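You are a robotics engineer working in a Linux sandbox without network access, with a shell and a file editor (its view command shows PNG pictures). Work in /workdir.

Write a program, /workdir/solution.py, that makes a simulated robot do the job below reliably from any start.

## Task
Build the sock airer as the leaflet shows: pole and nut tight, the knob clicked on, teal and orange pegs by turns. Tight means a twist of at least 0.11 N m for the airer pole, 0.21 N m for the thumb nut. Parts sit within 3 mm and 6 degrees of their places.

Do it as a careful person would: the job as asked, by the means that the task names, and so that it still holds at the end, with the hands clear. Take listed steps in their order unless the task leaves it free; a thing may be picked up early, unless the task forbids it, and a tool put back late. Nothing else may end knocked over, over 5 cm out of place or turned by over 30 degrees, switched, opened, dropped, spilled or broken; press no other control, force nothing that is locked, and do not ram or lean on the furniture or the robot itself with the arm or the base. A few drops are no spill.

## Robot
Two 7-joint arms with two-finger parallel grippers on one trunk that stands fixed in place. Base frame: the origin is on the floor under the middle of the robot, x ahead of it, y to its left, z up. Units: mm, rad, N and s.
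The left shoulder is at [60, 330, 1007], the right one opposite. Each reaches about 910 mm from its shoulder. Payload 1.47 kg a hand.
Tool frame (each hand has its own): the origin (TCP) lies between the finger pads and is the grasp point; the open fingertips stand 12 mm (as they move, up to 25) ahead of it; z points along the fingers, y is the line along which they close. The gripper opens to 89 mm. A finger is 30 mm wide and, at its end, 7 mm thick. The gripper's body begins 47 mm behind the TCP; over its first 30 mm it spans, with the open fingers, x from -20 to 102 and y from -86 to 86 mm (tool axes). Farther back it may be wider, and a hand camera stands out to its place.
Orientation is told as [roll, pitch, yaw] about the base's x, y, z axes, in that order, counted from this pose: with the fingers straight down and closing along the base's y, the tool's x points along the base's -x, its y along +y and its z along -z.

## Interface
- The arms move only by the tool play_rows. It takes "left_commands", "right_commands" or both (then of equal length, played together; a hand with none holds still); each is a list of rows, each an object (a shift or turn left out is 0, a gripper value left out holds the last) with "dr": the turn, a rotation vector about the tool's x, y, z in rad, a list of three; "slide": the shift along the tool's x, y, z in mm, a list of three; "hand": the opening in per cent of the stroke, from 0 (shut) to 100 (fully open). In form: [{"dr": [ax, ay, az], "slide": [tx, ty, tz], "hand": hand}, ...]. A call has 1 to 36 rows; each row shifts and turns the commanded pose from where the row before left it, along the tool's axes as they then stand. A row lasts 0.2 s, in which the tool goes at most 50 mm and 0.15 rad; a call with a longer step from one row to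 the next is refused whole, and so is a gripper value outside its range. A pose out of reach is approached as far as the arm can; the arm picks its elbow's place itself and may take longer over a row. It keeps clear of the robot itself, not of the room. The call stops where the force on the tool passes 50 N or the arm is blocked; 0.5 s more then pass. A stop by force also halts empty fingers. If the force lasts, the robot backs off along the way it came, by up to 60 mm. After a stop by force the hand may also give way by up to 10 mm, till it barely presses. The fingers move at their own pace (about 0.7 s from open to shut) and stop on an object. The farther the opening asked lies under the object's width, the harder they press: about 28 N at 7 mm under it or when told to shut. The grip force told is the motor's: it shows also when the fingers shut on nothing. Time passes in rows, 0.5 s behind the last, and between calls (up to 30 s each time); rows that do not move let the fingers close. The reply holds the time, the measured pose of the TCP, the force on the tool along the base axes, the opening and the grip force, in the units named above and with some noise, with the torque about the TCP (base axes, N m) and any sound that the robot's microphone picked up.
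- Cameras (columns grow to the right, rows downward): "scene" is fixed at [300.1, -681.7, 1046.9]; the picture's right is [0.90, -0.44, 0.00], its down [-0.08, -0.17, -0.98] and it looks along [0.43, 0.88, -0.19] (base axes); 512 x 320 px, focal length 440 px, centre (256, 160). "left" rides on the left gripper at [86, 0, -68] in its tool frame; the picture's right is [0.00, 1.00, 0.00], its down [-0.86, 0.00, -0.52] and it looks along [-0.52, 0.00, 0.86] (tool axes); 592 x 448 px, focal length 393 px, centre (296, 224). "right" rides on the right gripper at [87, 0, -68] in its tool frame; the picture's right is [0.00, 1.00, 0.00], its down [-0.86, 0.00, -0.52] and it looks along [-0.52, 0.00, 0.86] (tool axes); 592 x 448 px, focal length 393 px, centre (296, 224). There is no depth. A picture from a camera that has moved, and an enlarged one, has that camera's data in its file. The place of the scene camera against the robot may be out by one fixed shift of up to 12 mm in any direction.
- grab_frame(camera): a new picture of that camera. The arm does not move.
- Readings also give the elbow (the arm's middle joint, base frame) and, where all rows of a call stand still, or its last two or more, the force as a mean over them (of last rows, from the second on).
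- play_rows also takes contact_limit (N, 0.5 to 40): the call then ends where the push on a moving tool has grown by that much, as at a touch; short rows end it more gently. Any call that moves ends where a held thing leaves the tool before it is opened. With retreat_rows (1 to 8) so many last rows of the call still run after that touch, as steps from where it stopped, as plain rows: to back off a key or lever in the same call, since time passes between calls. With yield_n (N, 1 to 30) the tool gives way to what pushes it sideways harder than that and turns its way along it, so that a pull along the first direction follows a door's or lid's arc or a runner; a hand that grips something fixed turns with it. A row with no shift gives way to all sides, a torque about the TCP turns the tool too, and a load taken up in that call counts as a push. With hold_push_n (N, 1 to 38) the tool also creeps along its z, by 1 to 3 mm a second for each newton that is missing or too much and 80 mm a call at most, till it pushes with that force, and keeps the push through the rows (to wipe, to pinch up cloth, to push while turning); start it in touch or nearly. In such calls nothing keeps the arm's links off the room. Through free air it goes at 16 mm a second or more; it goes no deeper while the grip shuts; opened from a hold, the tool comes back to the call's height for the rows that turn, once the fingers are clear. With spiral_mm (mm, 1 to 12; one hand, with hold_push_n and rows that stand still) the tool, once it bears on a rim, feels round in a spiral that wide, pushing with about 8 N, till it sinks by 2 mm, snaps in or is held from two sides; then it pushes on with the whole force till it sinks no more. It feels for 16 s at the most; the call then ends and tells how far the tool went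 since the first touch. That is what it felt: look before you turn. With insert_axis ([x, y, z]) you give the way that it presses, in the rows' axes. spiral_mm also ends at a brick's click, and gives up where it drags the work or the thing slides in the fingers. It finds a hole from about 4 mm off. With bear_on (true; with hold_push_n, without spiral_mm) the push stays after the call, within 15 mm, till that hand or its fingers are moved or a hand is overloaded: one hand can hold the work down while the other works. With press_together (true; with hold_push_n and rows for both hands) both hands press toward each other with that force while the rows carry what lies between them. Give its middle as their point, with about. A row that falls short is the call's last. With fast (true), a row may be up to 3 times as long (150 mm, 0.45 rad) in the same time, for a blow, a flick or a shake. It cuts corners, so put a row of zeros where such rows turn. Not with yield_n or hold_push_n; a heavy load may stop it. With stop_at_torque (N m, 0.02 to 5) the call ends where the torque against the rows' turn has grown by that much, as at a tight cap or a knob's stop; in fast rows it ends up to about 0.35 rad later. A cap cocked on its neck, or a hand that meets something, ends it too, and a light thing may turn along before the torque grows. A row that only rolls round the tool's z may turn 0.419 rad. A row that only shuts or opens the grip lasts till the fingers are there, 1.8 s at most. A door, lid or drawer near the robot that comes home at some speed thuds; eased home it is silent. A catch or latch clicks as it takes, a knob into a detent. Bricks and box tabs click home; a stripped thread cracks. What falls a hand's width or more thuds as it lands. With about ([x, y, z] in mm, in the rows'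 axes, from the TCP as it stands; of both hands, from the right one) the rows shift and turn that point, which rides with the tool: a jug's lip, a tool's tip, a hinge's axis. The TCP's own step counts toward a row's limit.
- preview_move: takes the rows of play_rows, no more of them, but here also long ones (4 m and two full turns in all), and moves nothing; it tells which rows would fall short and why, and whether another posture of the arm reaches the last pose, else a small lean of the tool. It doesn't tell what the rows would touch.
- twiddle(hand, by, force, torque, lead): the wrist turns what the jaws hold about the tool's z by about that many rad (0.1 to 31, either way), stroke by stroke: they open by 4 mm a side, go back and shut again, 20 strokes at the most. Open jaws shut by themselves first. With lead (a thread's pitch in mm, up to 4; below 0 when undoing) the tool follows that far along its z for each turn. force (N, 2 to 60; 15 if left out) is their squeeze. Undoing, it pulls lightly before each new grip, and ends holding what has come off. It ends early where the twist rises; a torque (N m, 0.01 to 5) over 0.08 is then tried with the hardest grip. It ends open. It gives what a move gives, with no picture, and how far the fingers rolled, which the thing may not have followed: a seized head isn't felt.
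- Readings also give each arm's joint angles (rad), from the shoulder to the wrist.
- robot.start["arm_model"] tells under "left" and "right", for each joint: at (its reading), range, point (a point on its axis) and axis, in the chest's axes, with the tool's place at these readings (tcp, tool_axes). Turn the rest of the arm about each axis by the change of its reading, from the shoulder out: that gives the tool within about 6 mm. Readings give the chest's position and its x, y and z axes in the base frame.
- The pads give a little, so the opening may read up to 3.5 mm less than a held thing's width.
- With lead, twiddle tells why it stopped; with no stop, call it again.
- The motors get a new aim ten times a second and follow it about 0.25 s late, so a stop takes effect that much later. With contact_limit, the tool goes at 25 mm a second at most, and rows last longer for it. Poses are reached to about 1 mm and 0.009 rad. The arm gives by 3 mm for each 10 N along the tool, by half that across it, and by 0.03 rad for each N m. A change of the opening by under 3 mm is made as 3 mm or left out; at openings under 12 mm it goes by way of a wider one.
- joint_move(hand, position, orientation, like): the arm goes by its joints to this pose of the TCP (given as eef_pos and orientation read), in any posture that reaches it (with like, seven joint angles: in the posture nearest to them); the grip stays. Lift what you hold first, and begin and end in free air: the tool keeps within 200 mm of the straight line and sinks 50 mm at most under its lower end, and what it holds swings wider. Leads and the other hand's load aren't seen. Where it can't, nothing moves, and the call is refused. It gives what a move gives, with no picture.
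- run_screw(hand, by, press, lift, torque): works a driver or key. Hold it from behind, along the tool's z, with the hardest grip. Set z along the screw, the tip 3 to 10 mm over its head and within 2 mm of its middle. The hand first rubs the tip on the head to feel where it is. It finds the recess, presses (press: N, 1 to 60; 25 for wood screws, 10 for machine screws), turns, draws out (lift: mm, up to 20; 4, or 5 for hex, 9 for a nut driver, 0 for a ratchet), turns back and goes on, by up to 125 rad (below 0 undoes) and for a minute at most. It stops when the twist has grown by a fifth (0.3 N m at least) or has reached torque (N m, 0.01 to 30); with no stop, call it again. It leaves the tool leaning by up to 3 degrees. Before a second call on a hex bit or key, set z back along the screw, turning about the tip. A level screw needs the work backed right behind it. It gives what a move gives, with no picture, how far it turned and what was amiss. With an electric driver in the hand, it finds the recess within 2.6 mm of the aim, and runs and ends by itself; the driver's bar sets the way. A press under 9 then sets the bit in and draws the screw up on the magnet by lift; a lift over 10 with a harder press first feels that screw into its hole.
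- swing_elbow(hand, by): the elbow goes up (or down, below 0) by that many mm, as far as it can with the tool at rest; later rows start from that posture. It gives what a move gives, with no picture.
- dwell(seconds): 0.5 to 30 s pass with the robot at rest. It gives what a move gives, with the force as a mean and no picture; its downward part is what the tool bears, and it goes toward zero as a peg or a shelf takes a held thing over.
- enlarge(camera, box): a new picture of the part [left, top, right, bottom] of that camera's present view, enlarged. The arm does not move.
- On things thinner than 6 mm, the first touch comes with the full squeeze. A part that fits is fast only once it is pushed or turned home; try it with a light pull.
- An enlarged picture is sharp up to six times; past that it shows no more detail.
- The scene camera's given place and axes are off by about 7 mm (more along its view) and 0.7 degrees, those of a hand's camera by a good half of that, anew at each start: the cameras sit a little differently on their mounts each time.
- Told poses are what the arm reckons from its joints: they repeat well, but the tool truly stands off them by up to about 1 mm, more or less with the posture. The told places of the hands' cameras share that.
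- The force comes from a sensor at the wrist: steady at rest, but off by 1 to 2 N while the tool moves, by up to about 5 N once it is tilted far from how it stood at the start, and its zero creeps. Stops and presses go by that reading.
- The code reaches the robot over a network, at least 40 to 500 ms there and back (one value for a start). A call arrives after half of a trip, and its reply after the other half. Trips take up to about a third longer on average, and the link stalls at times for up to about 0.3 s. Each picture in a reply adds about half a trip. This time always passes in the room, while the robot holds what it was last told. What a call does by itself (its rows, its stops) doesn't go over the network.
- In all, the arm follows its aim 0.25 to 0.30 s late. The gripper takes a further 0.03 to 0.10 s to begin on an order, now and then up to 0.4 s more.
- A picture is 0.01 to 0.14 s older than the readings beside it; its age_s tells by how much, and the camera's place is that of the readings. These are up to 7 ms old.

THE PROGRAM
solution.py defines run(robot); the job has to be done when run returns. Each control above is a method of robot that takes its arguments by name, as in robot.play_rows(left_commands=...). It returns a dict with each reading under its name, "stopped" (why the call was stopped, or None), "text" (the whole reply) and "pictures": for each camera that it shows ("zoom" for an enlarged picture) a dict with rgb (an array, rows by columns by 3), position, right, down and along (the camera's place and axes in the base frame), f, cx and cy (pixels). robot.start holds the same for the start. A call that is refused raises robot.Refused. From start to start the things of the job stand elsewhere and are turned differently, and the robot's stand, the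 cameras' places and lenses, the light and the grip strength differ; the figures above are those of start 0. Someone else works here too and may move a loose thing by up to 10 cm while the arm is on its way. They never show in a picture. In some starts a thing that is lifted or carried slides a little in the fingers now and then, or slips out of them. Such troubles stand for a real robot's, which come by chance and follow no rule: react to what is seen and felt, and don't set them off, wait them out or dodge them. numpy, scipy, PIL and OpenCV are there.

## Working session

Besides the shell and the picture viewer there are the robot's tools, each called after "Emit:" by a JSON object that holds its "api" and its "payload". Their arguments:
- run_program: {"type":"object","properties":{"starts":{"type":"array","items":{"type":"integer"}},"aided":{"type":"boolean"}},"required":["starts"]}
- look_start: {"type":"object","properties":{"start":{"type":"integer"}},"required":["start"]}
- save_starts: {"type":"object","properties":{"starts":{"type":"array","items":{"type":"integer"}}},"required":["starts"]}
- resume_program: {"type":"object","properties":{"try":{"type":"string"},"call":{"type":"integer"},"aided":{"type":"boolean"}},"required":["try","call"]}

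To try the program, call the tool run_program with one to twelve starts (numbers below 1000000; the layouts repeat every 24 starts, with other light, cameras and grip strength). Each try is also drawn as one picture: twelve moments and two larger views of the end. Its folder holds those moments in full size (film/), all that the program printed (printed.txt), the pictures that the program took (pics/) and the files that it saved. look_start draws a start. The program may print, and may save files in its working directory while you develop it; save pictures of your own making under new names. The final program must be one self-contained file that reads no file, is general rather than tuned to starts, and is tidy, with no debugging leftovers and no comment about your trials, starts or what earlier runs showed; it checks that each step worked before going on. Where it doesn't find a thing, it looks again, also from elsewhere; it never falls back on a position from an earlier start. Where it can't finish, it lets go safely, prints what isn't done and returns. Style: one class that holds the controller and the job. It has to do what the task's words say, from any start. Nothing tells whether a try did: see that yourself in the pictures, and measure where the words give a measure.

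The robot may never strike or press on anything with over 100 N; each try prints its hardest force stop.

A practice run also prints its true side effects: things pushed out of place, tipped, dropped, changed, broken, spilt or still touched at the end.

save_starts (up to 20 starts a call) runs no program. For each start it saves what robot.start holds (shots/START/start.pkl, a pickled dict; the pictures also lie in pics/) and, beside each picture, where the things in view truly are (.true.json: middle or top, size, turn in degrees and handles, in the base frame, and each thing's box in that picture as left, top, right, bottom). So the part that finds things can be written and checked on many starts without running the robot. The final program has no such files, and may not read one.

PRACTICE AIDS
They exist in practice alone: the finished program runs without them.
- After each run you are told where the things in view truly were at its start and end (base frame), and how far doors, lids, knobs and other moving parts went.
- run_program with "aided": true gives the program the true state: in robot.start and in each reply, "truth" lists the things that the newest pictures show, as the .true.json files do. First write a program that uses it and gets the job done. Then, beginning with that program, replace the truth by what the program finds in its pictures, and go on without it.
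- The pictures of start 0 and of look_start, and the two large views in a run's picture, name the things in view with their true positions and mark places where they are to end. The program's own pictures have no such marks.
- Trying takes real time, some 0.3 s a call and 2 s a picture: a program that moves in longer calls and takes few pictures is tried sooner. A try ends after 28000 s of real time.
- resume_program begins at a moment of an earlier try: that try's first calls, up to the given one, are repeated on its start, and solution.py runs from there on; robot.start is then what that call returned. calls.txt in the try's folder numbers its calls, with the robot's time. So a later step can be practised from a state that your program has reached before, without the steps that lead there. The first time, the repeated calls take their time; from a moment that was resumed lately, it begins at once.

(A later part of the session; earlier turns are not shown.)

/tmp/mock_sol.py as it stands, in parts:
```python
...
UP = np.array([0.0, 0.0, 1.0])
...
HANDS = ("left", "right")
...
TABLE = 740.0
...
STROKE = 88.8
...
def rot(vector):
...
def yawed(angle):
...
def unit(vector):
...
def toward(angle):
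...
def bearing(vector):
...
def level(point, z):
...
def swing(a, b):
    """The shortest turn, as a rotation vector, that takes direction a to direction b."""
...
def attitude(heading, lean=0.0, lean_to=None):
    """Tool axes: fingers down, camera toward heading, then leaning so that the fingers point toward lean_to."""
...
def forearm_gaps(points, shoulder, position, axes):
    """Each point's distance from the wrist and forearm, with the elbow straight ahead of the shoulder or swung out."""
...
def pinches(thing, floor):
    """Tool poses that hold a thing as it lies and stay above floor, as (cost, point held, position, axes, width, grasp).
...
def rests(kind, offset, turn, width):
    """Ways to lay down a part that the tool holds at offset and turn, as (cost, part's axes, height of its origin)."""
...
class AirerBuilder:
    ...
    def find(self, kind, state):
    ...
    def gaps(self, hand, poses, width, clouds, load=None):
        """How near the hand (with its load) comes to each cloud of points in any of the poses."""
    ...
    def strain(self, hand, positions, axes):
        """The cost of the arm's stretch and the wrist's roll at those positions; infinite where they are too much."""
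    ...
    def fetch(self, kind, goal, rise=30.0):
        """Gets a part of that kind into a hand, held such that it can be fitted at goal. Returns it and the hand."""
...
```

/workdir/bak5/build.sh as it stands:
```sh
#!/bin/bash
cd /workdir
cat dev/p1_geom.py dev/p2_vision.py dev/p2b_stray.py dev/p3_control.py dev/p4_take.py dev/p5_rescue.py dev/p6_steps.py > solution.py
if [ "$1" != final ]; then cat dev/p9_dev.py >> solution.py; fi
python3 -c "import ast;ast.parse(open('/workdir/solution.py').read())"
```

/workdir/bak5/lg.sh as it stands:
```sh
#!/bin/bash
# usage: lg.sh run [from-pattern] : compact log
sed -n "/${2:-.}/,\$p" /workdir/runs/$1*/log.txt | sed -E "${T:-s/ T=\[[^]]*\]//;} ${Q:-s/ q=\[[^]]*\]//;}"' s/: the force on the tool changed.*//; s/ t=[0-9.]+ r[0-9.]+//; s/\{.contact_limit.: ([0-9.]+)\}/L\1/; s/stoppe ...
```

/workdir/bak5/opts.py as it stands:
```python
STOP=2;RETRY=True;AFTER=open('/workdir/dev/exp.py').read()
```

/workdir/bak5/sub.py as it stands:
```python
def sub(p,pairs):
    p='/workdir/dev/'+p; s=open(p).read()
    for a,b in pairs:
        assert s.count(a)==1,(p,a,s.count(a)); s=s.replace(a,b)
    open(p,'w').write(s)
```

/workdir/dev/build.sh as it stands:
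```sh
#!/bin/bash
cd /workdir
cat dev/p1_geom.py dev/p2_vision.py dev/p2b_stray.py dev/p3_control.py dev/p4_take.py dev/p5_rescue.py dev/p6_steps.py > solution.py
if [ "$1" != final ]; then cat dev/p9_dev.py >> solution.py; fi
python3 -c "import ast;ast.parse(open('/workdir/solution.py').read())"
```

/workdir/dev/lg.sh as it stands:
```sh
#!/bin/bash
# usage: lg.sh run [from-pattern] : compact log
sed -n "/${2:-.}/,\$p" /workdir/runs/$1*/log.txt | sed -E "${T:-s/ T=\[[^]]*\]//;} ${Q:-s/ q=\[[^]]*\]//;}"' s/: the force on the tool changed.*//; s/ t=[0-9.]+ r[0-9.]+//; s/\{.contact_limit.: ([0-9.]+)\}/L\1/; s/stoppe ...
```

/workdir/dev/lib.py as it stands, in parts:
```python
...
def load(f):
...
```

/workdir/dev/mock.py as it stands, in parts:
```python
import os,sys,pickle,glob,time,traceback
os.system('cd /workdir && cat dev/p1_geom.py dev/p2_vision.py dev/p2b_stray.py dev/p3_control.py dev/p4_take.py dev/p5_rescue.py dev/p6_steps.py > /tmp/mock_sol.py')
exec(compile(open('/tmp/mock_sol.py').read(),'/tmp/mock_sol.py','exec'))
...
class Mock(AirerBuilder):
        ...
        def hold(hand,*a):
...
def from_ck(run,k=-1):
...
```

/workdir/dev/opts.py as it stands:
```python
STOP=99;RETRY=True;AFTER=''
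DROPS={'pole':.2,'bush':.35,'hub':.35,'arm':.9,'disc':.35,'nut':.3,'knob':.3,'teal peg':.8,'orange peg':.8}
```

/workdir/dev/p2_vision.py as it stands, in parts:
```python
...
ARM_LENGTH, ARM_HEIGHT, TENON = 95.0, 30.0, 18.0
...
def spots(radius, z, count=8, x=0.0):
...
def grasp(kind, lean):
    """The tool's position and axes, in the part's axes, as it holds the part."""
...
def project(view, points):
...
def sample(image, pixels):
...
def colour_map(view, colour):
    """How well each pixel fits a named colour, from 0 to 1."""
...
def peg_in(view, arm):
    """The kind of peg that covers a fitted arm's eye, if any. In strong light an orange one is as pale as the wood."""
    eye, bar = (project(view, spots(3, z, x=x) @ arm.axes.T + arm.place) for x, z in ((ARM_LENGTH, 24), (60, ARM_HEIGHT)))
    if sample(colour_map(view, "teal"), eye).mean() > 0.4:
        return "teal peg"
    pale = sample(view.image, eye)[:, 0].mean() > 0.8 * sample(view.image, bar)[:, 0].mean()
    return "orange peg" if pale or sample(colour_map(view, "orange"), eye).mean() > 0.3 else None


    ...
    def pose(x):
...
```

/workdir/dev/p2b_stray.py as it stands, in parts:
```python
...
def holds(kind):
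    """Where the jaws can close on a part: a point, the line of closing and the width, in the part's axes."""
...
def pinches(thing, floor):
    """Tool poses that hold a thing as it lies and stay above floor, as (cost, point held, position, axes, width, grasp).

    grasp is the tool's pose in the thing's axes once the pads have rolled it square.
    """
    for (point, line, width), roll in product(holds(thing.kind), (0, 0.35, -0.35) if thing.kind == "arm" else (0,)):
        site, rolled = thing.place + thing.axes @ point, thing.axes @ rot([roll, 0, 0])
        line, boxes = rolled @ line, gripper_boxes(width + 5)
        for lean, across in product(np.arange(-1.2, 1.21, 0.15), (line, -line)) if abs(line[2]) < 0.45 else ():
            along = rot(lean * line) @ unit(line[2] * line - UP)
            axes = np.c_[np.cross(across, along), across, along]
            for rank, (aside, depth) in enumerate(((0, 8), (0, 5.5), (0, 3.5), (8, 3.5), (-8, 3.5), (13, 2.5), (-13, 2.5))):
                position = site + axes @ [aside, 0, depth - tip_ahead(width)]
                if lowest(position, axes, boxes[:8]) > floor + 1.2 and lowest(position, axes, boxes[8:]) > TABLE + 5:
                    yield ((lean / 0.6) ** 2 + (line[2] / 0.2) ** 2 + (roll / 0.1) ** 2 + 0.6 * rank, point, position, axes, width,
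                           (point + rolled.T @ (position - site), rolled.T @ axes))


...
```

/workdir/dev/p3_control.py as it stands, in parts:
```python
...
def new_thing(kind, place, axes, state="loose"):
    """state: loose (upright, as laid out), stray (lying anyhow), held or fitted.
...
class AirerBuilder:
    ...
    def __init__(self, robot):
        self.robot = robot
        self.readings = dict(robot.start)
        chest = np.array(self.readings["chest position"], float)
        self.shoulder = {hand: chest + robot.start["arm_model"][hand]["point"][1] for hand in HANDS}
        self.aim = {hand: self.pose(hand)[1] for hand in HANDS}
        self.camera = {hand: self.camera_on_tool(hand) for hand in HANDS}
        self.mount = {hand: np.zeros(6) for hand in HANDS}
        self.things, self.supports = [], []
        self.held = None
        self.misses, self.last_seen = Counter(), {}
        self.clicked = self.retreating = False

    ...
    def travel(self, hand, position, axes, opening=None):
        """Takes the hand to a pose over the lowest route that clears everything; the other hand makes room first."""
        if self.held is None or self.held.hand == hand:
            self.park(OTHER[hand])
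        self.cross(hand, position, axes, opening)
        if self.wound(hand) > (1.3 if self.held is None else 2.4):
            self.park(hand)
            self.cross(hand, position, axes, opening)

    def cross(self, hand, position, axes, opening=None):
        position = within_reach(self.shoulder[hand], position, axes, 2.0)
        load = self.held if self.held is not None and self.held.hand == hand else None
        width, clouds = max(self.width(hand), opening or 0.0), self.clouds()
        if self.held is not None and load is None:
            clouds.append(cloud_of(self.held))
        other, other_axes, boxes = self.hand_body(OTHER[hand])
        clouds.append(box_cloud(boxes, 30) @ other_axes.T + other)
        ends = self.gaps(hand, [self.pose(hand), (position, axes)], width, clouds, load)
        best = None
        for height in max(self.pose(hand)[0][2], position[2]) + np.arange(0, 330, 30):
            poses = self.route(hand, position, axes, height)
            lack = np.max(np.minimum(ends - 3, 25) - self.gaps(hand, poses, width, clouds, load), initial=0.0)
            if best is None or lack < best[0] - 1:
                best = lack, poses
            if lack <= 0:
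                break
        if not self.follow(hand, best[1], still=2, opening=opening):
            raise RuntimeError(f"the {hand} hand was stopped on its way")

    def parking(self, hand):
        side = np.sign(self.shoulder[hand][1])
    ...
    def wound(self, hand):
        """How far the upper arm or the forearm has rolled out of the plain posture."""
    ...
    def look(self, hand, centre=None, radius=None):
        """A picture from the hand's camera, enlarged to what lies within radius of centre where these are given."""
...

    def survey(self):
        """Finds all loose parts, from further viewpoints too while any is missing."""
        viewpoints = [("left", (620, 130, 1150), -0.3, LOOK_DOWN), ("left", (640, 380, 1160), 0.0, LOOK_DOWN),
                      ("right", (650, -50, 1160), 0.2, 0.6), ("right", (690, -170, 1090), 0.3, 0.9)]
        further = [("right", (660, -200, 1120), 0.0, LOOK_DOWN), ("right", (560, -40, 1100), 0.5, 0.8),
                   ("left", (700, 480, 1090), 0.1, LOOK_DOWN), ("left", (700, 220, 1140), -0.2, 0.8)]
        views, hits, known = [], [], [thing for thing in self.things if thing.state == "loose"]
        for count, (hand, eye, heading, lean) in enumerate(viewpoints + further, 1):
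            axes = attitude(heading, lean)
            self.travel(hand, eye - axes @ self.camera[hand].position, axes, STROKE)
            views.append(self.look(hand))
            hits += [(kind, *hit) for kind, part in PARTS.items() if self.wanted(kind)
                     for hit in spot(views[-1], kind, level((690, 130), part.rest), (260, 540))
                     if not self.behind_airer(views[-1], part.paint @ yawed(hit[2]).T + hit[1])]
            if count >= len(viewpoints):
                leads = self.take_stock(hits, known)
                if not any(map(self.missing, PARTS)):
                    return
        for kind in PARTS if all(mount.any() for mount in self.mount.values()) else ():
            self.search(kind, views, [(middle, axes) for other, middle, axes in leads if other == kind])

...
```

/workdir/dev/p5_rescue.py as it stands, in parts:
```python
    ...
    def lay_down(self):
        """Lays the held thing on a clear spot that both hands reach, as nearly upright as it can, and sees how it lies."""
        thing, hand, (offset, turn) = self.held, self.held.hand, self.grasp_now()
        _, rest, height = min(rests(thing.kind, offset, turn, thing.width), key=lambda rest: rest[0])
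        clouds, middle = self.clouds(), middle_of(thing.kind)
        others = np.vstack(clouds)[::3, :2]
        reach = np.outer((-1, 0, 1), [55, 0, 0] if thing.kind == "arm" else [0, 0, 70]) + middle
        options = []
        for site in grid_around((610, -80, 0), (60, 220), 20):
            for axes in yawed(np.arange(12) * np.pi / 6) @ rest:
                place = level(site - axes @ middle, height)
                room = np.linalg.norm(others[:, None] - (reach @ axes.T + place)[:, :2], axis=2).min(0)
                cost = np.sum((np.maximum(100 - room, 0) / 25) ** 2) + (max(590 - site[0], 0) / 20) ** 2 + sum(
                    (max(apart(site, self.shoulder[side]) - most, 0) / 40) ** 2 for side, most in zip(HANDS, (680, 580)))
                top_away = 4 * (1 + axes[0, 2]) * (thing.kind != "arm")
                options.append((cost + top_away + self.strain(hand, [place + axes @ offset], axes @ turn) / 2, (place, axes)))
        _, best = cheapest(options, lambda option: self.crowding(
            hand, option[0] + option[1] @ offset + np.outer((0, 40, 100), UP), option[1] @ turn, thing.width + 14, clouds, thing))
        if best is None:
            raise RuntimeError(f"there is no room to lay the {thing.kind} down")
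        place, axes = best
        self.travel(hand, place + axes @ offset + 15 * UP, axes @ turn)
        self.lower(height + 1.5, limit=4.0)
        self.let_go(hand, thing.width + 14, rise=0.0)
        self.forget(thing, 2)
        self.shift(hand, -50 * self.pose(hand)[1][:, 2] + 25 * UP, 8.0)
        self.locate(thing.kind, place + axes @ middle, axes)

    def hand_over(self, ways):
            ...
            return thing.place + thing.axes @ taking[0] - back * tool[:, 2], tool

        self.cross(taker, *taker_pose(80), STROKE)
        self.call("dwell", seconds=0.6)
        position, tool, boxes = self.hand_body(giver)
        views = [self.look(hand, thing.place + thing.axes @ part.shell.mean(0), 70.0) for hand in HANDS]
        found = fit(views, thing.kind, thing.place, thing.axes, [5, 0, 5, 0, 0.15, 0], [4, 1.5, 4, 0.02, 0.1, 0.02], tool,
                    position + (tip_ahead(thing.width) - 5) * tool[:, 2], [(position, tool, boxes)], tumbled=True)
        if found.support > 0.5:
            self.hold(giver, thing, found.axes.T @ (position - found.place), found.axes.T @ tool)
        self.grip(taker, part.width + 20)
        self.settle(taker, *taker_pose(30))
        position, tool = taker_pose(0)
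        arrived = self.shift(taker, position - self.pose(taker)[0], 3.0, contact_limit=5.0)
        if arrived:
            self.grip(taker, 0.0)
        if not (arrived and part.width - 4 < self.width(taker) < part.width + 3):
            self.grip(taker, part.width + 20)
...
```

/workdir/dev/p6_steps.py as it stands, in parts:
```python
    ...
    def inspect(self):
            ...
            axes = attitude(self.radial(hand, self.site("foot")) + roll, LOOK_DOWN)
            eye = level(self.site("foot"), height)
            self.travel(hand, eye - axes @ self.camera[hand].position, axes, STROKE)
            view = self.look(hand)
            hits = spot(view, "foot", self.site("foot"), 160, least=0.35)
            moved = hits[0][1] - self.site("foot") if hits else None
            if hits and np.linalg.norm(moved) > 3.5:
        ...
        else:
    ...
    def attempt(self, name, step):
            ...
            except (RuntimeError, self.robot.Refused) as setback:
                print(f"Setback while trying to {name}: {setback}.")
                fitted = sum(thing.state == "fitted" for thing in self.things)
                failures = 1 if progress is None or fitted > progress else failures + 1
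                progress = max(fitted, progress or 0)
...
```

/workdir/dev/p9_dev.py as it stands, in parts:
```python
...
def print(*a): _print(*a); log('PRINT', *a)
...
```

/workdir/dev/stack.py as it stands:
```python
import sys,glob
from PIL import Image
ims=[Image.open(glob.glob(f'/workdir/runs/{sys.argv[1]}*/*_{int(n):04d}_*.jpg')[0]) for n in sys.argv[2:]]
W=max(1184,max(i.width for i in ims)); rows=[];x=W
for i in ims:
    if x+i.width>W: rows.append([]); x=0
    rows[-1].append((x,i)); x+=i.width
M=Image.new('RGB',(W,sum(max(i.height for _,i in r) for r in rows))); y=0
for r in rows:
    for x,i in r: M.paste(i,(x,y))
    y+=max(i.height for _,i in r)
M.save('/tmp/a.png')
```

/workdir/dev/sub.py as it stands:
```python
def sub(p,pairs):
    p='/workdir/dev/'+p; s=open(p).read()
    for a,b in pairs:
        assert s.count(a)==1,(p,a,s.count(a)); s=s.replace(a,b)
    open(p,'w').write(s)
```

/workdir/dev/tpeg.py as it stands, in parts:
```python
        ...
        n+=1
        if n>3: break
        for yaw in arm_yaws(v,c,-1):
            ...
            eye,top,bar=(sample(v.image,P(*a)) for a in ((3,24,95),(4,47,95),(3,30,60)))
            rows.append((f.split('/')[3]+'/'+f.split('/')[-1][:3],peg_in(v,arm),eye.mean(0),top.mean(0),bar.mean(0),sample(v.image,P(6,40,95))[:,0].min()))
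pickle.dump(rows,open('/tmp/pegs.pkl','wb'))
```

```bash
cd /workdir && Q=' ' W=210 dev/lg.sh 033_start64 'SNATCH teal peg .592' | sed -n '1,22p' | cut -c1-210; echo; Q=' ' W=210 dev/lg.sh 033_start64 'SNATCH teal peg .656.28' | sed -n '1,9p';  Q=' ' W=210 dev/lg.sh 033_start64 'SNATCH orange peg .644.67' | sed -n '1,9p'
```

```text
 SNATCH teal peg [592.84 -9.32 745.44]
#615 play_26 r p=[539.6, -499.9, 1080.0] F=[0.3, 0.8, 0.9] w=88.9 q=[-0.2 0.0 -0.1 1.7 -0.0 1.3 0.1] 
#616 play_28 l p=[583.8, -5.7, 868.3] F=[0.2, 0.0, 1.3] w=20.9 q=[0.2 0.8 0.5 1.2 -0.4 1.4 0.3] 
#617 play_7 l p=[572.8, 0.3, 788.9] F=[-0.1, -0.1, 1.1] w=20.9 q=[0.2 0.9 0.5 1.4 -0.4 1.2 0.4] 
#618 play_7 l p=[570.6, 1.0, 768.7] F=[0.0, 0.2, 0.9] w=20.9 q=[0.2 0.9 0.5 1.4 -0.4 1.1 0.4] L5.0 
#619 play_1 l p=[570.6, 1.2, 768.8] F=[-0.2, 0.1, 1.2] w=10.6 q=[0.2 0.9 0.5 1.4 -0.4 1.1 0.4] 
#620 play_4 l p=[570.6, 1.2, 780.8] F=[0.0, 0.0, 0.9] w=10.6 q=[0.2 0.9 0.5 1.4 -0.4 1.1 0.4] held=[593.03 -8.93 757.11] 
#621 play_7 l p=[583.2, -5.4, 875.0] F=[-0.3, 0.0, 0.8] w=10.6 q=[0.2 0.8 0.5 1.2 -0.3 1.4 0.3] held=[605.63 -15.53 851.31] 
 SNATCH -> True
 OVER? teal peg
#622 play_26 l p=[645.7, -26.5, 970.2] F=[0.4, 1.5, -1.8] w=10.6 q=[-0.3 0.7 0.9 1.7 0.6 0.6 0.6] held=[670.42 -31.02 947.06] 
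#623 play_34 r p=[549.6, -156.3, 1079.7] F=[0.0, 0.9, 0.7] w=88.9 q=[1.8 -0.6 -1.8 2.5 -1.0 -0.8 -0.8] held=[670.52 -31.02 947.06] 
#624 play_10 r p=[550.4, -139.1, 976.3] F=[0.0, 0.7, 0.9] w=88.9 q=[2.1 -1.0 -2.1 2.4 -1.1 -0.9 -1.1] held=[670.42 -30.82 947.16] 
 FIT #627 teal peg sup=0.62 at [658.87 -43.66 945.93] d=[-11.55 -12.84 -1.23] turn=[-64.59 62.77 -66.09] z=[-810.33 -385.12]
#628 play_1 r p=[550.4, -139.1, 976.3] F=[0.3, 0.7, 0.9] w=38.0 q=[2.1 -1.0 -2.1 2.4 -1.1 -0.9 -1.1] held=[658.87 -43.66 945.93] 
#629 play_5 r p=[565.9, -104.4, 985.9] F=[0.4, 0.8, 0.7] w=38.0 q=[2.2 -0.9 -2.1 2.5 -0.8 -0.9 -1.2] held=[658.77 -43.66 945.93] 
#630 play_3 r p=[567.4, -103.9, 985.9] F=[0.2, 0.6, 0.7] w=38.0 q=[2.3 -0.9 -2.1 2.5 -0.8 -0.9 -1.2] held=[658.87 -43.66 945.93] 
#631 play_3 r p=[566.3, -103.4, 985.9] F=[0.2, 0.7, 0.8] w=38.0 q=[2.3 -0.9 -2.1 2.5 -0.8 -0.9 -1.2] held=[658.87 -43.66 945.93] 
#632 play_10 r p=[586.7, -81.5, 983.3] F=[0.0, 0.9, 0.7] w=38.0 q=[2.3 -0.9 -2.1 2.4 -0.7 -0.8 -1.2] held=[658.87 -43.66 945.93] L5.0 
#633 play_1 r p=[586.6, -81.6, 983.3] F=[-0.1, 0.8, 0.8] w=0.0 q=[2.3 -0.9 -2.1 2.4 -0.7 -0.8 -1.2] held=[658.87 -43.66 945.93] 
#634 play_1 r p=[586.6, -81.6, 983.3] F=[0.0, 0.7, 0.7] w=38.0 q=[2.3 -0.9 -2.1 2.4 -0.7 -0.8 -1.2] held=[658.87 -43.66 945.93] 
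#635 play_6 r p=[534.3, -141.6, 988.5] F=[0.2, 1.0, 0.9] w=38.0 q=[2.1 -0.8 -2.1 2.6 -0.9 -0.9 -1.1] held=[658.77 -43.86 945.93] 

 SNATCH teal peg [656.28 0.48 745.45]
#724 play_16 r p=[617.7, -41.0, 884.4] F=[-0.6, 0.9, 1.6] w=20.9 q=[0.6 1.2 -1.2 0.6 -1.8 -1.4 3.1] right hand out of reach, approached as far as the arm can: row 8 (row 8: joint 7 at its end (1 is at the shoul
#725 play_8 r p=[617.2, -40.2, 881.3] F=[0.2, 1.0, 1.2] w=20.9 q=[0.7 1.3 -1.4 0.6 -1.6 -1.5 3.1] right hand out of reach, approached as far as the arm can: row 1 (row 1: joint 7 at its end (1 is at the shoulde
#726 play_9 r p=[618.5, -29.3, 853.7] F=[0.2, 1.0, 1.3] w=20.9 q=[0.7 1.4 -1.4 0.6 -1.6 -1.5 3.1] right hand out of reach, approached as far as the arm can: row 3 (row 3: joint 7 at its end (1 is at the shoulde
#727 play_7 r p=[619.9, -20.4, 833.9] F=[-0.2, 1.1, 1.2] w=20.9 q=[0.7 1.4 -1.4 0.6 -1.6 -1.4 3.1] right hand out of reach, approached as far as the arm can: row 2 (row 2: joint 7 at its end (1 is at the should
#728 play_6 r p=[620.3, -15.7, 822.1] F=[0.0, 1.0, 1.2] w=20.9 q=[0.7 1.4 -1.4 0.6 -1.6 -1.4 3.1] right hand out of reach, approached as far as the arm can: row 2 (row 2: joint 7 at its end (1 is at the shoulde
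PRINT Setback while trying to fit the pegs: the right hand doesn't reach its place.
RECOVER 
#729 play_1 r p=[620.4, -15.9, 822.3] F=[0.1, 1.0, 1.3] w=30.8 q=[0.7 1.4 -1.4 0.6 -1.6 -1.4 3.1] 
 SNATCH orange peg [644.67 43.64 745.44]
#961 play_23 r p=[638.9, -82.8, 867.7] F=[0.5, 0.8, 1.3] w=20.9 q=[0.3 1.3 -0.8 0.6 -1.7 -1.4 2.4] right hand out of reach, approached as far as the arm can: row 8 (row 8: the arm is stretched; short by 6.0 mm 
#962 play_15 r p=[637.4, -80.8, 866.7] F=[0.2, 0.8, 1.4] w=20.9 q=[0.3 1.3 -0.8 0.5 -1.7 -1.5 2.4] right hand out of reach, approached as far as the arm can: row 1 (row 1: the arm is stretched; short by 7.0 mm 
#963 play_10 r p=[637.4, -68.7, 854.9] F=[0.3, 0.6, 1.5] w=20.9 q=[0.4 1.3 -0.9 0.5 -1.6 -1.5 2.4] right hand out of reach, approached as far as the arm can: row 2 (row 2: the arm is stretched; short by 13.0 mm
#964 play_9 r p=[636.6, -52.7, 840.7] F=[0.5, 0.6, 1.3] w=20.9 q=[0.4 1.4 -0.9 0.4 -1.6 -1.4 2.4] right hand out of reach, approached as far as the arm can: row 2 (row 2: the arm is stretched; short by 8.0 mm a
#965 play_8 r p=[636.3, -41.9, 832.0] F=[0.5, 0.6, 1.5] w=20.9 q=[0.4 1.4 -1.0 0.5 -1.6 -1.4 2.4] right hand out of reach, approached as far as the arm can: row 2 (row 2: the arm is stretched; short by 14.0 mm 
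PRINT Setback while trying to fit the pegs: the right hand doesn't reach its place.
RECOVER 
#966 play_1 r p=[636.2, -41.9, 831.9] F=[0.5, 0.6, 1.6] w=30.8 q=[0.4 1.4 -1.0 0.5 -1.6 -1.4 2.4] 
```

```bash
cd /workdir && dev/lg.sh 033_start81 'STEP fit the bush' | sed -n '1,12p'; echo; grep -n "isn't where it was" -B8 runs/033_start81/log.txt | cut -c1-170
```

```text
STEP fit the bush
 TAKE right bush loose [828. 18. 748.] 0.75
#111 play_25 l p=[538.7, 560.3, 1079.8] F=[-0.5, 0.0, 0.1] w=36.5 
#112 play_28 r p=[823.7, 15.7, 856.6] F=[1.1, -1.9, 0.2] w=88.5 
 FIT #113 bush sup=0.96 at [827.91 16.97 748. ] d=[-0.09 -1.03 0. ] turn=[0. 0. 0.] z=[0. 0.]
#114 play_1 r p=[823.7, 15.7, 856.9] F=[1.2, -2.0, 0.2] w=46.0 
#115 play_6 r p=[823.0, 13.7, 794.6] F=[1.1, -2.2, 0.4] w=46.0 
#116 play_3 r p=[824.1, 13.3, 794.6] F=[1.0, -2.2, 0.2] w=46.0 
#117 play_6 r p=[824.3, 13.5, 784.5] F=[1.3, -1.5, 5.0] w=46.0 L5.0 
#118 play_3 r p=[823.5, 12.8, 819.8] F=[1.2, -2.0, 0.4] w=46.0 
PRINT Setback while trying to fit the bush: the fingers met something at the bush.
RECOVER 

675-#705 t=2113.2 r12.3 play_13 l p=[590.8, 260.5, 988.8] F=[-7.5, 0.7, 20.0] T=[0.05, 0.09, 0.01] w=0.0 q=[0.0 0.2 0.1 1.7 -0.0 1.2 0.0]  {'hold_push_n': 20.0} heard: sn
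676-#706 t=2114.9 r4.1 play_4 l p=[590.0, 260.7, 1024.6] F=[-0.9, 0.0, -0.5] T=[-0.03, -0.15, 0.01] w=0.0 q=[0.0 0.2 0.1 1.6 -0.0 1.3 0.0]   
677-CHECK step 9 call 707
678-STEP fit the pegs
679-   TAKE right orange peg loose [ 708. -182.  744.] 0.55
680-#708 t=2120.9 r4.1 play_15 l p=[540.1, 559.9, 1079.7] F=[-0.7, -0.2, -0.2] T=[0.01, -0.11, 0.0] w=0.0 q=[-0.3 0.1 -0.1 1.6 0.0 1.3 -0.1]   
681-#709 t=2126.8 r4.7 play_25 r p=[705.1, -184.7, 908.7] F=[0.7, -2.8, 0.0] T=[0.35, 0.08, 0.16] w=88.8 q=[-0.2 0.5 0.5 1.8 0.3 0.5 -0.9]   
682-   FIT #710 orange peg sup=0.20 at [ 712.74 -190.37  744.  ] d=[ 4.74 -8.37  0.  ] turn=[0. 0. 0.] z=[0. 0.]
683:PRINT Setback while trying to fit the pegs: the orange peg isn't where it was.
```

```bash
cd /workdir && python3 dev/stack.py 033_start81 113 710; cp /tmp/a.png /tmp/b.png;  python3 dev/stack.py 033_start64 627; Q=' ' W=170 dev/lg.sh 033_start64 'SNATCH teal peg .592' | sed -n '23,32p'; dev/lg.sh 033_start81 'fingers met something at the bush' | grep -A14 TAKE | head -12; sed -n '684,715p' runs/033_start81/log.txt | grep -E "STOCK|TAKE|FIT|PRINT" | cut -c1-200
```

```text
#636 play_34 r p=[538.7, -438.5, 1080.7] F=[0.4, 1.0, 0.9] w=38.0 q=[-0.1 -0.2 -0.0 2.0 -0.2 1.0 -0.0] held=[658.87 -43.66 945.93] 
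#637 play_8 r p=[540.0, -500.1, 1080.0] F=[0.0, 1.0, 0.6] w=38.0 q=[-0.2 0.0 -0.1 1.7 -0.0 1.3 0.1] held=[658.87 -43.66 946.03] 
 OVER -> False
 LAY teal peg
#638 play_27 l p=[641.8, -5.1, 970.8] F=[0.2, 0.2, 0.4] w=0.0 q=[0.2 0.8 0.5 1.0 -0.2 1.4 0.7] heard: thud stop 13: the held thing left the tool; the commanded pose is no
PRINT Setback while trying to fit the pegs: the teal peg slipped out of the fingers.
RECOVER 
#639 play_1 l p=[641.7, -5.1, 970.7] F=[0.2, 0.1, 0.5] w=9.9 q=[0.2 0.8 0.5 1.0 -0.2 1.4 0.7] 
#640 play_8 l p=[634.9, -1.2, 1049.4] F=[0.1, 0.0, 0.0] w=9.9 q=[0.3 0.9 0.5 0.6 -0.2 1.7 0.7] 
#641 play_22 l p=[540.7, 560.4, 1080.5] F=[-0.3, -0.5, 0.7] w=9.9 q=[-0.5 0.1 0.1 1.6 -0.0 1.3 -0.0] 
 TAKE right bush loose [838. -12. 748.] 0.75
#133 play_15 r p=[833.9, -16.3, 853.5] F=[1.0, -2.0, 0.6] w=88.8 
 FIT #134 bush sup=0.98 at [836.53 -12.8 748. ] d=[-1.47 -0.8 0. ] turn=[0. 0. 0.] z=[0. 0.]
#135 play_1 r p=[833.9, -16.3, 853.7] F=[0.9, -2.1, 0.5] w=45.5 
#136 play_5 r p=[832.6, -16.9, 795.2] F=[0.8, -1.8, 0.8] w=45.5 
#137 play_3 r p=[833.4, -18.3, 794.4] F=[1.1, -1.9, 0.8] w=45.5 
#138 play_6 r p=[833.8, -18.5, 779.7] F=[0.9, -2.2, 0.7] w=45.5 L5.0 
#139 play_1 r p=[833.7, -18.4, 779.6] F=[0.9, -2.2, 0.7] w=30.8 
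#140 play_5 r p=[834.1, -17.8, 807.6] F=[0.9, -1.7, 0.5] w=30.8 held=[836.93 -12.2 776. ] 
#141 play_27 r p=[562.7, 228.5, 986.6] F=[1.1, -1.7, 0.2] w=30.8 held=[566.17 233.71 955. ] 
 FIT #143 bush sup=0.97 at [566.66 233.06 954.63] d=[ 0.49 -0.65 -0.26] turn=[ 9.14 -7.39 0.49] z=[ -2.89 -11.84]
 FIT #144 pole sup=0.74 at [590. 260.05 758. ] d=[ 0.21 -0.82 0. ] turn=[0. 0. 0.] z=[0. 0.]
   STOCK [] [('oran', 676, -126), ('teal', 694, -158), ('teal', 676, -214), ('oran', 712, -194), ('teal', 638, -140), ('oran', 656, -178)] missing []
   TAKE left orange peg loose [ 656. -178.  744.] 0.55
   FIT #727 orange peg sup=1.00 at [ 656.93 -176.01  744.  ] d=[0.93 1.99 0.  ] turn=[0. 0. 0.] z=[0. 0.]
   FIT #735 orange peg sup=0.85 at [438.31 236.46 919.34] d=[-0.58  0.02  0.15] turn=[-1.6   9.31 -3.11] z=[14.25  0.42]
   FIT #736 arm sup=0.85 at [570.87 254.66 881.56] d=[-0.18  1.05  2.56] turn=[0.   0.   6.36] z=[0. 0.]
   TAKE right teal peg loose [ 638. -140.  744.] 0.55
```

View /tmp/b.png

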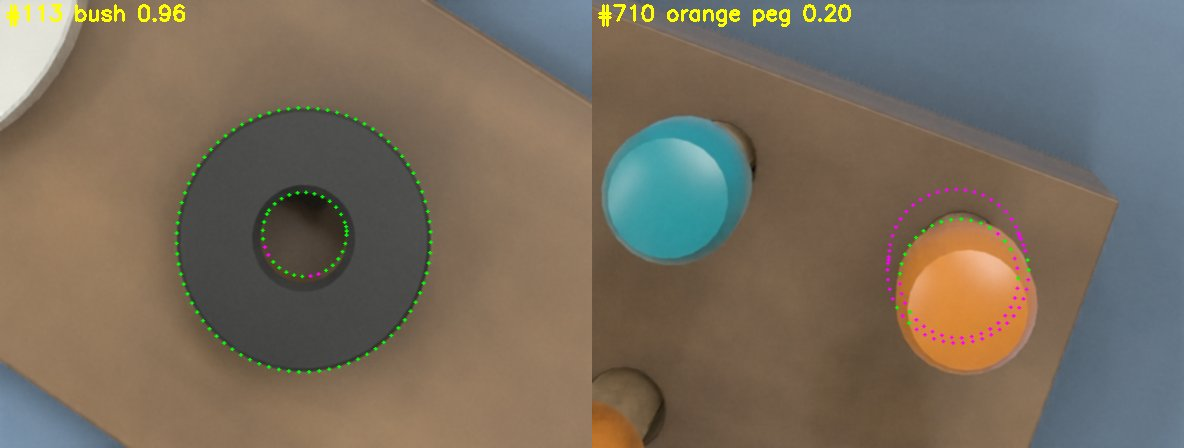

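View /tmp/a.png

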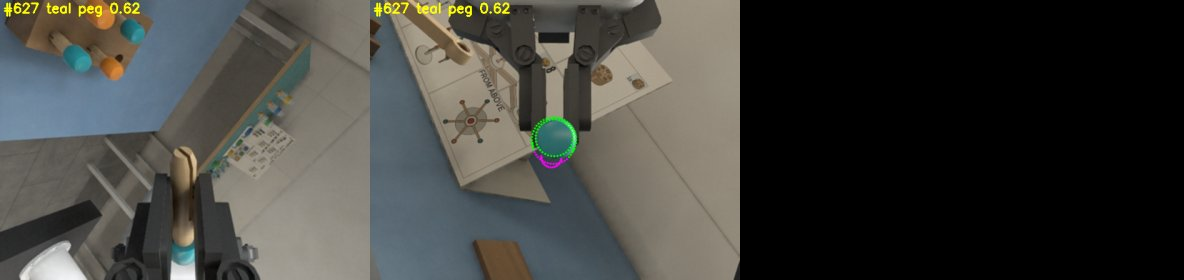

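```bash
cd /workdir && grep -E "INSPECT|no loose" runs/033_start64/log.txt | tail -9 | sed -E "s/\('arm', -?[0-9]+\),? ?//g" | cut -c1-200; echo; grep -E "INSPECT|no loose|STOCK|DROP |LOC|PRINT" runs/033_start67/log.txt | grep -B7 -A3 "no loose" | sed -E "s/\('(teal|oran|knob|nut|disc)', [-0-9, ]+\),? ?//g; s/array//g" | cut -c1-260; sed -n '/^def fit(/,/^def fit_mount/p' dev/p2_vision.py
```

```text
   INSPECT [609.67 192.02 740.  ] [('orange peg', -161), ]
   INSPECT [609.67 192.02 740.  ] [('orange peg', -162), ]
   INSPECT [609.67 192.02 740.  ] [('orange peg', -157), ('orange peg', -37)]
   INSPECT [609.67 192.02 740.  ] [('teal peg', 24), ('orange peg', 83), ('teal peg', 144), ('orange peg', -156), ('teal peg', -97), ]
PRINT Setback while trying to fit the pegs: no loose orange peg is to be seen.
   INSPECT [609.67 192.02 740.  ] [('teal peg', 24), ('orange peg', 83), ('teal peg', 144), ('orange peg', -156), ('teal peg', -97), ]
   INSPECT [609.67 192.02 740.  ] [('teal peg', 24), ('orange peg', 83), ('teal peg', 144), ('orange peg', -156), ('teal peg', -97), ]
   INSPECT [609.67 192.02 740.  ] [('teal peg', 24), ('orange peg', 83), ('teal peg', 144), ('orange peg', -156), ('teal peg', -97), ]
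   INSPECT [609.67 192.02 740.  ] [('teal peg', 23), ('orange peg', 83), ('teal peg', 143), ('orange peg', -157), ('teal peg', -97), ('orange peg', -37)]

   STOCK [('hub', ([570., 246., 752.])), ('hub', ([568., 238., 752.])), ('hub', ([570., 252., 752.]))] [('arm', 770, 520), ('arm', 730, 508), ('arm', 570, 464), ('arm', 610, 476), ('arm', 690, 496), ('arm', 648, 486)] missing ['hub']
   LOC #232 hub sup=0.91/1080 at [573.3 241.3 753.2] tilt=7 low=749.8
DROP arm at [644.57 169.34 948.98]
PRINT Setback while trying to fit the arms: the arm slipped out of the fingers.
   INSPECT [611.25 198.55 740.  ] [('arm', 78), ('arm', -102), ('arm', -42)]
   STOCK [] [('arm', 730, 508), ('arm', 770, 518), ('arm', 690, 496), ] missing []
   INSPECT [610.76 199.25 740.  ] [('arm', 18), ('arm', 78), ('arm', 138), ('arm', -162), ('arm', -102)]
PRINT Setback while trying to fit the arms: no loose arm is to be seen.
   INSPECT [610.76 199.25 740.  ] [('arm', 18), ('arm', 78), ('arm', 138), ('arm', -162), ('arm', -102)]
   STOCK [('arm', ([677., 127., 768.])), ('arm', ([680., 134., 768.]))] [] missing ['arm']
   STOCK [('arm', ([677., 127., 768.])), ('arm', ([680., 134., 768.]))] [] missing ['arm']
def fit(views, kind, place, axes, search, spread, frame=UPRIGHT, pivot=None, bodies=(), tumbled=False):
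    """Finds a part near a pose and moves its outline onto the edges in the pictures.

    search and spread are shifts along and turns about the axes of frame: how far to search,
    and how far the pose may then still change. The bodies may hide some of the part.
    """
    pivot = place if pivot is None else pivot

    def pose(x):
        turn = rot(x[..., 3:] @ frame.T)
        return pivot + turn @ (place - pivot) + x[..., :3] @ frame.T, turn @ axes

    def visible(x):
        p, r = pose(x)
        seen = []
        for view in views:
            outline = outline_of(kind, r.T @ (view.position - p), tumbled)
            points = outline[:, :3] @ r.T + p
            hidden = [screened(view.position, points + (2.0 if tumbled else 0.3) * UP, *body) for body in [view.fingers, *bodies]]
            outline = outline[in_picture(view, project(view, points)) & ~np.any(hidden, axis=0)]
            seen += [SimpleNamespace(view=view, outline=outline)] if len(outline) >= 12 else []
        return seen

    def errors(x):
        p, r = pose(x)
        return np.concatenate([edge_errors(s.view, s.outline[:, :3] @ r.T + p, s.edges) for s in seen])

    nothing = SimpleNamespace(place=place, axes=axes, support=0.0, count=0)
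    seen = visible(np.zeros(6))
    if not seen:
        return nothing
    lever = np.percentile(np.linalg.norm(seen[0].outline[:, :3] @ axes.T + place - pivot, axis=1), 90)
    step = max(0.8, 0.12 * max(search[:3]), (3 if tumbled else 2) * max(pixel_size(s.view, pivot) for s in seen))
    steps = np.repeat([step, 1.3 * step / lever], 3)
    ranges = [np.arange(-np.floor(half / s), np.floor(half / s) + 0.5) * s for half, s in zip(search, steps)]
    trials = np.stack(np.meshgrid(*ranges), axis=-1).reshape(-1, 6)
    scores = np.mean([match(s.view, s.outline[::len(s.outline) // 90 + 1], *pose(trials), step) for s in seen], axis=0)
    x = trials[np.argmax(scores - 0.03 * np.linalg.norm(trials / (np.asarray(search) + 1e-9), axis=1))]
    for reach in (3.0, 2.5, 2.0, 1.5, 1.2) if tumbled else (1.3 * step, 0.8 * step, 0.5, 0.35):
        seen = visible(x)
        if not seen:
            return nothing
        for s in seen:
            s.edges = find_edges(s.view, placed(s.outline, *pose(x)[::-1]), reach)
        size = max(np.median(s.edges.size) for s in seen)
        x = solve(errors, spread, max(0.6 * reach, 0.8 * size), x)
    close = np.sum(np.abs(errors(x)) < max(0.8 if tumbled else 0.25, 0.7 * size))
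    count = sum(len(s.outline) for s in seen)
    place, axes = pose(x)
    return SimpleNamespace(place=place, axes=axes, support=close / count, count=count, seen=seen)


def fit_mount(sightings):
```

```bash
cd /workdir && mkdir -p bak6 && cp dev/p*.py bak6/ && python3 - <<'E'
exec(open('/workdir/dev/sub.py').read())
sub('p2_vision.py',[('''    eye, bar = (project(view, spots(3, z, x=x) @ arm.axes.T + arm.place) for x, z in ((ARM_LENGTH, 24), (60, ARM_HEIGHT)))
    if sample(colour_map(view, "teal"), eye).mean() > 0.4:
        return "teal peg"
    pale = sample(view.image, eye)[:, 0].mean() > 0.8 * sample(view.image, bar)[:, 0].mean()
    return "orange peg" if pale or sample(colour_map(view, "orange"), eye).mean() > 0.3 else None
''','''    head, bar = (project(view, spots(r, z, x=x) @ arm.axes.T + arm.place) for r, z, x in ((4, 47, ARM_LENGTH), (3, 30, 60)))
    if sample(colour_map(view, "teal"), head).mean() > 0.5:
        return "teal peg"
    bright = sample(view.image, head)[:, 0].mean() / sample(view.image, bar)[:, 0].mean()
    return "orange peg" if bright + 0.15 * sample(colour_map(view, "orange"), head).mean() > 0.93 else None
''')])
E
sed -i 's/if n>3: break/if n>30: break/; s/,sample(v.image,P(6,40,95))\[:,0\].min()))/,sample(colour_map(v,"orange"),P(4,47,95)).mean(),sample(colour_map(v,"teal"),P(4,47,95)).mean(),round(np.degrees(yaw))))/' dev/tpeg.py; python3 dev/tpeg.py; python3 - <<'E'
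import pickle,numpy as np
rows=pickle.load(open('/tmp/pegs.pkl','rb'))
for k in (None,'orange peg'):
    R=[r for r in rows if r[1]==k]
    X=np.array([r[3][0]/r[4][0]+.15*r[5] for r in R])
    idx=np.argsort(-X) if k is None else np.argsort(X)
    print(k,len(R),[(R[i][0][2:],R[i][7],round(float(X[i]),2),round(float(R[i][5]),2)) for i in idx[:8]])
T=np.sort([r[6] for r in rows]);print(T[(T>.05)&(T<.9)].round(2))
E
```

```text
None 110 [('2_start55/708', 139, 0.86, 0.0), ('2_start55/658', 139, 0.84, 0.0), ('2_start55/783', 139, 0.83, 0.0), ('8_start33/542', 143, 0.83, 0.02), ('3_start66/559', 142, 0.83, 0.0), ('8_start38/417', 194, 0.83, 0.0), ('2_start55/783', 19, 0.83, 0.0), ('2_start55/708', 19, 0.83, 0.0)]
orange peg 112 [('2_start60/639', 198, 1.04, 0.25), ('2_start60/657', 198, 1.05, 0.27), ('2_start60/622', 198, 1.05, 0.22), ('2_start60/619', 198, 1.06, 0.28), ('2_start60/622', 78, 1.06, 0.36), ('2_start60/619', 78, 1.07, 0.46), ('2_start60/639', 78, 1.08, 0.54), ('3_start81/881', 320, 1.09, 0.49)]
[0.65 0.66 0.67 0.67 0.7  0.71 0.75 0.75 0.76 0.77 0.79 0.8 ]
```

```bash
cd /workdir && python3 - <<'E'
exec(open('/workdir/dev/sub.py').read())
sub('p2_vision.py',[('head).mean() > 0.5:','head).mean() > 0.35:'),('head).mean() > 0.93 else','head).mean() > 0.95 else')])
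sub('p3_control.py',[
('''        self.misses, self.last_seen = Counter(), {}
''','''        self.misses, self.last_seen, self.setbacks = Counter(), {}, 0
'''),
('''        self.cross(hand, position, axes, opening)
        if self.wound(hand) > (1.3 if self.held is None else 2.4):
''','''        short = self.cross(hand, position, axes, opening)
        if short > 10 or self.wound(hand) > (1.3 if self.held is None else 2.4):
'''),
('''    def cross(self, hand, position, axes, opening=None):
''','''    def cross(self, hand, position, axes, opening=None):
        """Moves one hand alone. Tells by how far it falls short of the position."""
'''),
('''            raise RuntimeError(f"the {hand} hand was stopped on its way")
''','''            raise RuntimeError(f"the {hand} hand was stopped on its way")
        return np.linalg.norm(self.pose(hand)[0] - position)
'''),
('''            self.travel(hand, eye - axes @ self.camera[hand].position, axes, STROKE)
            views.append(self.look(hand))
''','''            views.append(self.view_from(hand, eye, attitude(heading, lean)))
'''),
('''            axes = attitude(heading, lean)
            views.append(self.view_from''','''            views.append(self.view_from'''),
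('''    def survey(self):
''','''    def view_from(self, hand, eye, axes):
        """A wide picture with the camera near eye; after each setback it stands a little elsewhere."""
        aside = 20.0 * toward(2.4 * self.setbacks) * (self.setbacks > 0)
        self.travel(hand, eye + aside - axes @ self.camera[hand].position, axes, STROKE)
        return self.look(hand)

    def survey(self):
'''),
])
sub('p6_steps.py',[
('''            eye = level(self.site("foot"), height)
            self.travel(hand, eye - axes @ self.camera[hand].position, axes, STROKE)
            view = self.look(hand)
''','''            view = self.view_from(hand, level(self.site("foot"), height), axes)
'''),
('''                print(f"Setback while trying to {name}: {setback}.")
''','''                print(f"Setback while trying to {name}: {setback}.")
                self.setbacks += 1
'''),
])
sub('p5_rescue.py',[
('''                top_away = 4 * (1 + axes[0, 2]) * (thing.kind != "arm")
                options.append((cost + top_away + self.strain(hand, [place + axes @ offset], axes @ turn) / 2, (place, axes)))
''','''                if thing.kind != "arm":
                    cost += 4 * (1 + axes[0, 2])
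                elif axes[2, 2] > 0.9:
                    cost += self.strain("left", [place], axes @ grasp("arm", 0.0)[1])
                options.append((cost + self.strain(hand, [place + axes @ offset], axes @ turn) / 2, (place, axes)))
'''),
('''        if found.support > 0.5:
            self.hold(giver''','''        if found.support > 0.5 and (len(found.seen) == 2 or np.linalg.norm(found.place - thing.place) < 8):
            self.hold(giver'''),
])
sub('p2b_stray.py',[
('''    for (point, line, width), roll in product(holds(thing.kind), (0, 0.35, -0.35) if thing.kind == "arm" else (0,)):
        site, rolled = thing.place + thing.axes @ point, thing.axes @ rot([roll, 0, 0])
''','''    spindle = thing.axes[:, 0] if thing.kind == "arm" else UP
    skews = (0, 0.35, -0.35) if thing.kind == "arm" or abs(thing.axes[2, 2]) < 0.9 else (0,)
    for (point, line, width), roll in product(holds(thing.kind), skews):
        site, rolled = thing.place + thing.axes @ point, rot(roll * spindle) @ thing.axes
'''),
("grasp is the tool's pose in the thing's axes once the pads have rolled it square.","grasp is the tool's pose in the thing's axes once the pads have turned it square."),
])
E
cat > /tmp/t62.py <<'E'
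import sys; sys.argv=sys.argv[:1]
exec(open('/workdir/dev/mock.py').read())
d=from_ck('033_start62')
views,kind,poses,known=pickle.load(open('/workdir/runs/033_start62/loc_0505.pkl','rb'))
for v in views: v.image=v.image.astype(np.float32)
d.things=[t for t in d.things if t.kind!='knob']
axes=poses[0][1]; axes=axes@yawed(bearing(axes[2]))
print(axes[:,2], poses[0][0])
for k in range(8):
    d=from_ck('033_start62'); d.things=[t for t in d.things if t.kind!='knob']
    ax=yawed(k*np.pi/4)@rot(swing(UP,unit(level(axes[:,2],-0.035))))
    ax=ax@yawed(bearing(ax[2]))
    th=new_thing('knob',np.array([843,118,752.3])-19*ax[:,2],ax,'stray'); d.things.append(th)
    t0=time.process_time()
    try: d.fetch('knob',d.site('knob'),30); res='ok'
    except RuntimeError as e: res=str(e)
    print(k,res,round(time.process_time()-t0),*d.out[:3],sep=' | ')
E
python3 /tmp/t62.py
```

```text
[-0.81 -0.58 -0.04] [843.77 120.48 751.66]
0 | no hand can get at the part | 1
1 | no hand can get at the part | 1
2 | no hand can get at the part | 1
3 | no hand can get at the part | 1
4 | no hand can get at the part | 1
5 | no hand can get at the part | 1
6 | no hand can get at the part | 1
7 | no hand can get at the part | 1
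```

```bash
cd /workdir && cat >> /tmp/t62.py <<'E'
print(d.site('foot'))
th=d.find('knob','stray')[0]
clouds=d.clouds(th)
res=[]
for cost,point,position,axes,width,held in pinches(th,TABLE):
    for hand in HANDS:
        s=d.strain(hand,[position,position-100*axes[:,2]],axes)
        if s<np.inf:
            pts=np.vstack(clouds)
            res.append((round(forearm_gaps(pts,d.shoulder[hand],position,axes).min()),hand,round(cost),round(s),round(np.arccos(-axes[2,2]),2),round(d.gaps(hand,[(position,axes)],width+10,clouds).min()),round(min(r[0] for r in rests('knob',*held,width)))))
print(len(res),*sorted(res,reverse=True)[:8],sep='\n')
E
python3 /tmp/t62.py | tail -10
```

```text
[610.08 190.52 740.  ]
74
(-18, 'left', 15, 15, np.float64(0.45), -18, 12)
(-18, 'left', 15, 5, np.float64(0.45), -18, 12)
(-18, 'left', 14, 14, np.float64(0.45), -18, 4)
(-18, 'left', 14, 3, np.float64(0.45), -18, 12)
(-23, 'left', 18, 2, np.float64(0.65), -23, 13)
(-27, 'left', 17, 12, np.float64(0.6), -27, 13)
(-27, 'left', 16, 1, np.float64(0.6), -27, 13)
(-29, 'left', 18, 14, np.float64(0.52), -29, 12)
```

```bash
cd /workdir && echo "STOP=99;RETRY=True;AFTER=''
DROPS={}" > dev/opts.py && dev/build.sh
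```

```text
(no output)
```

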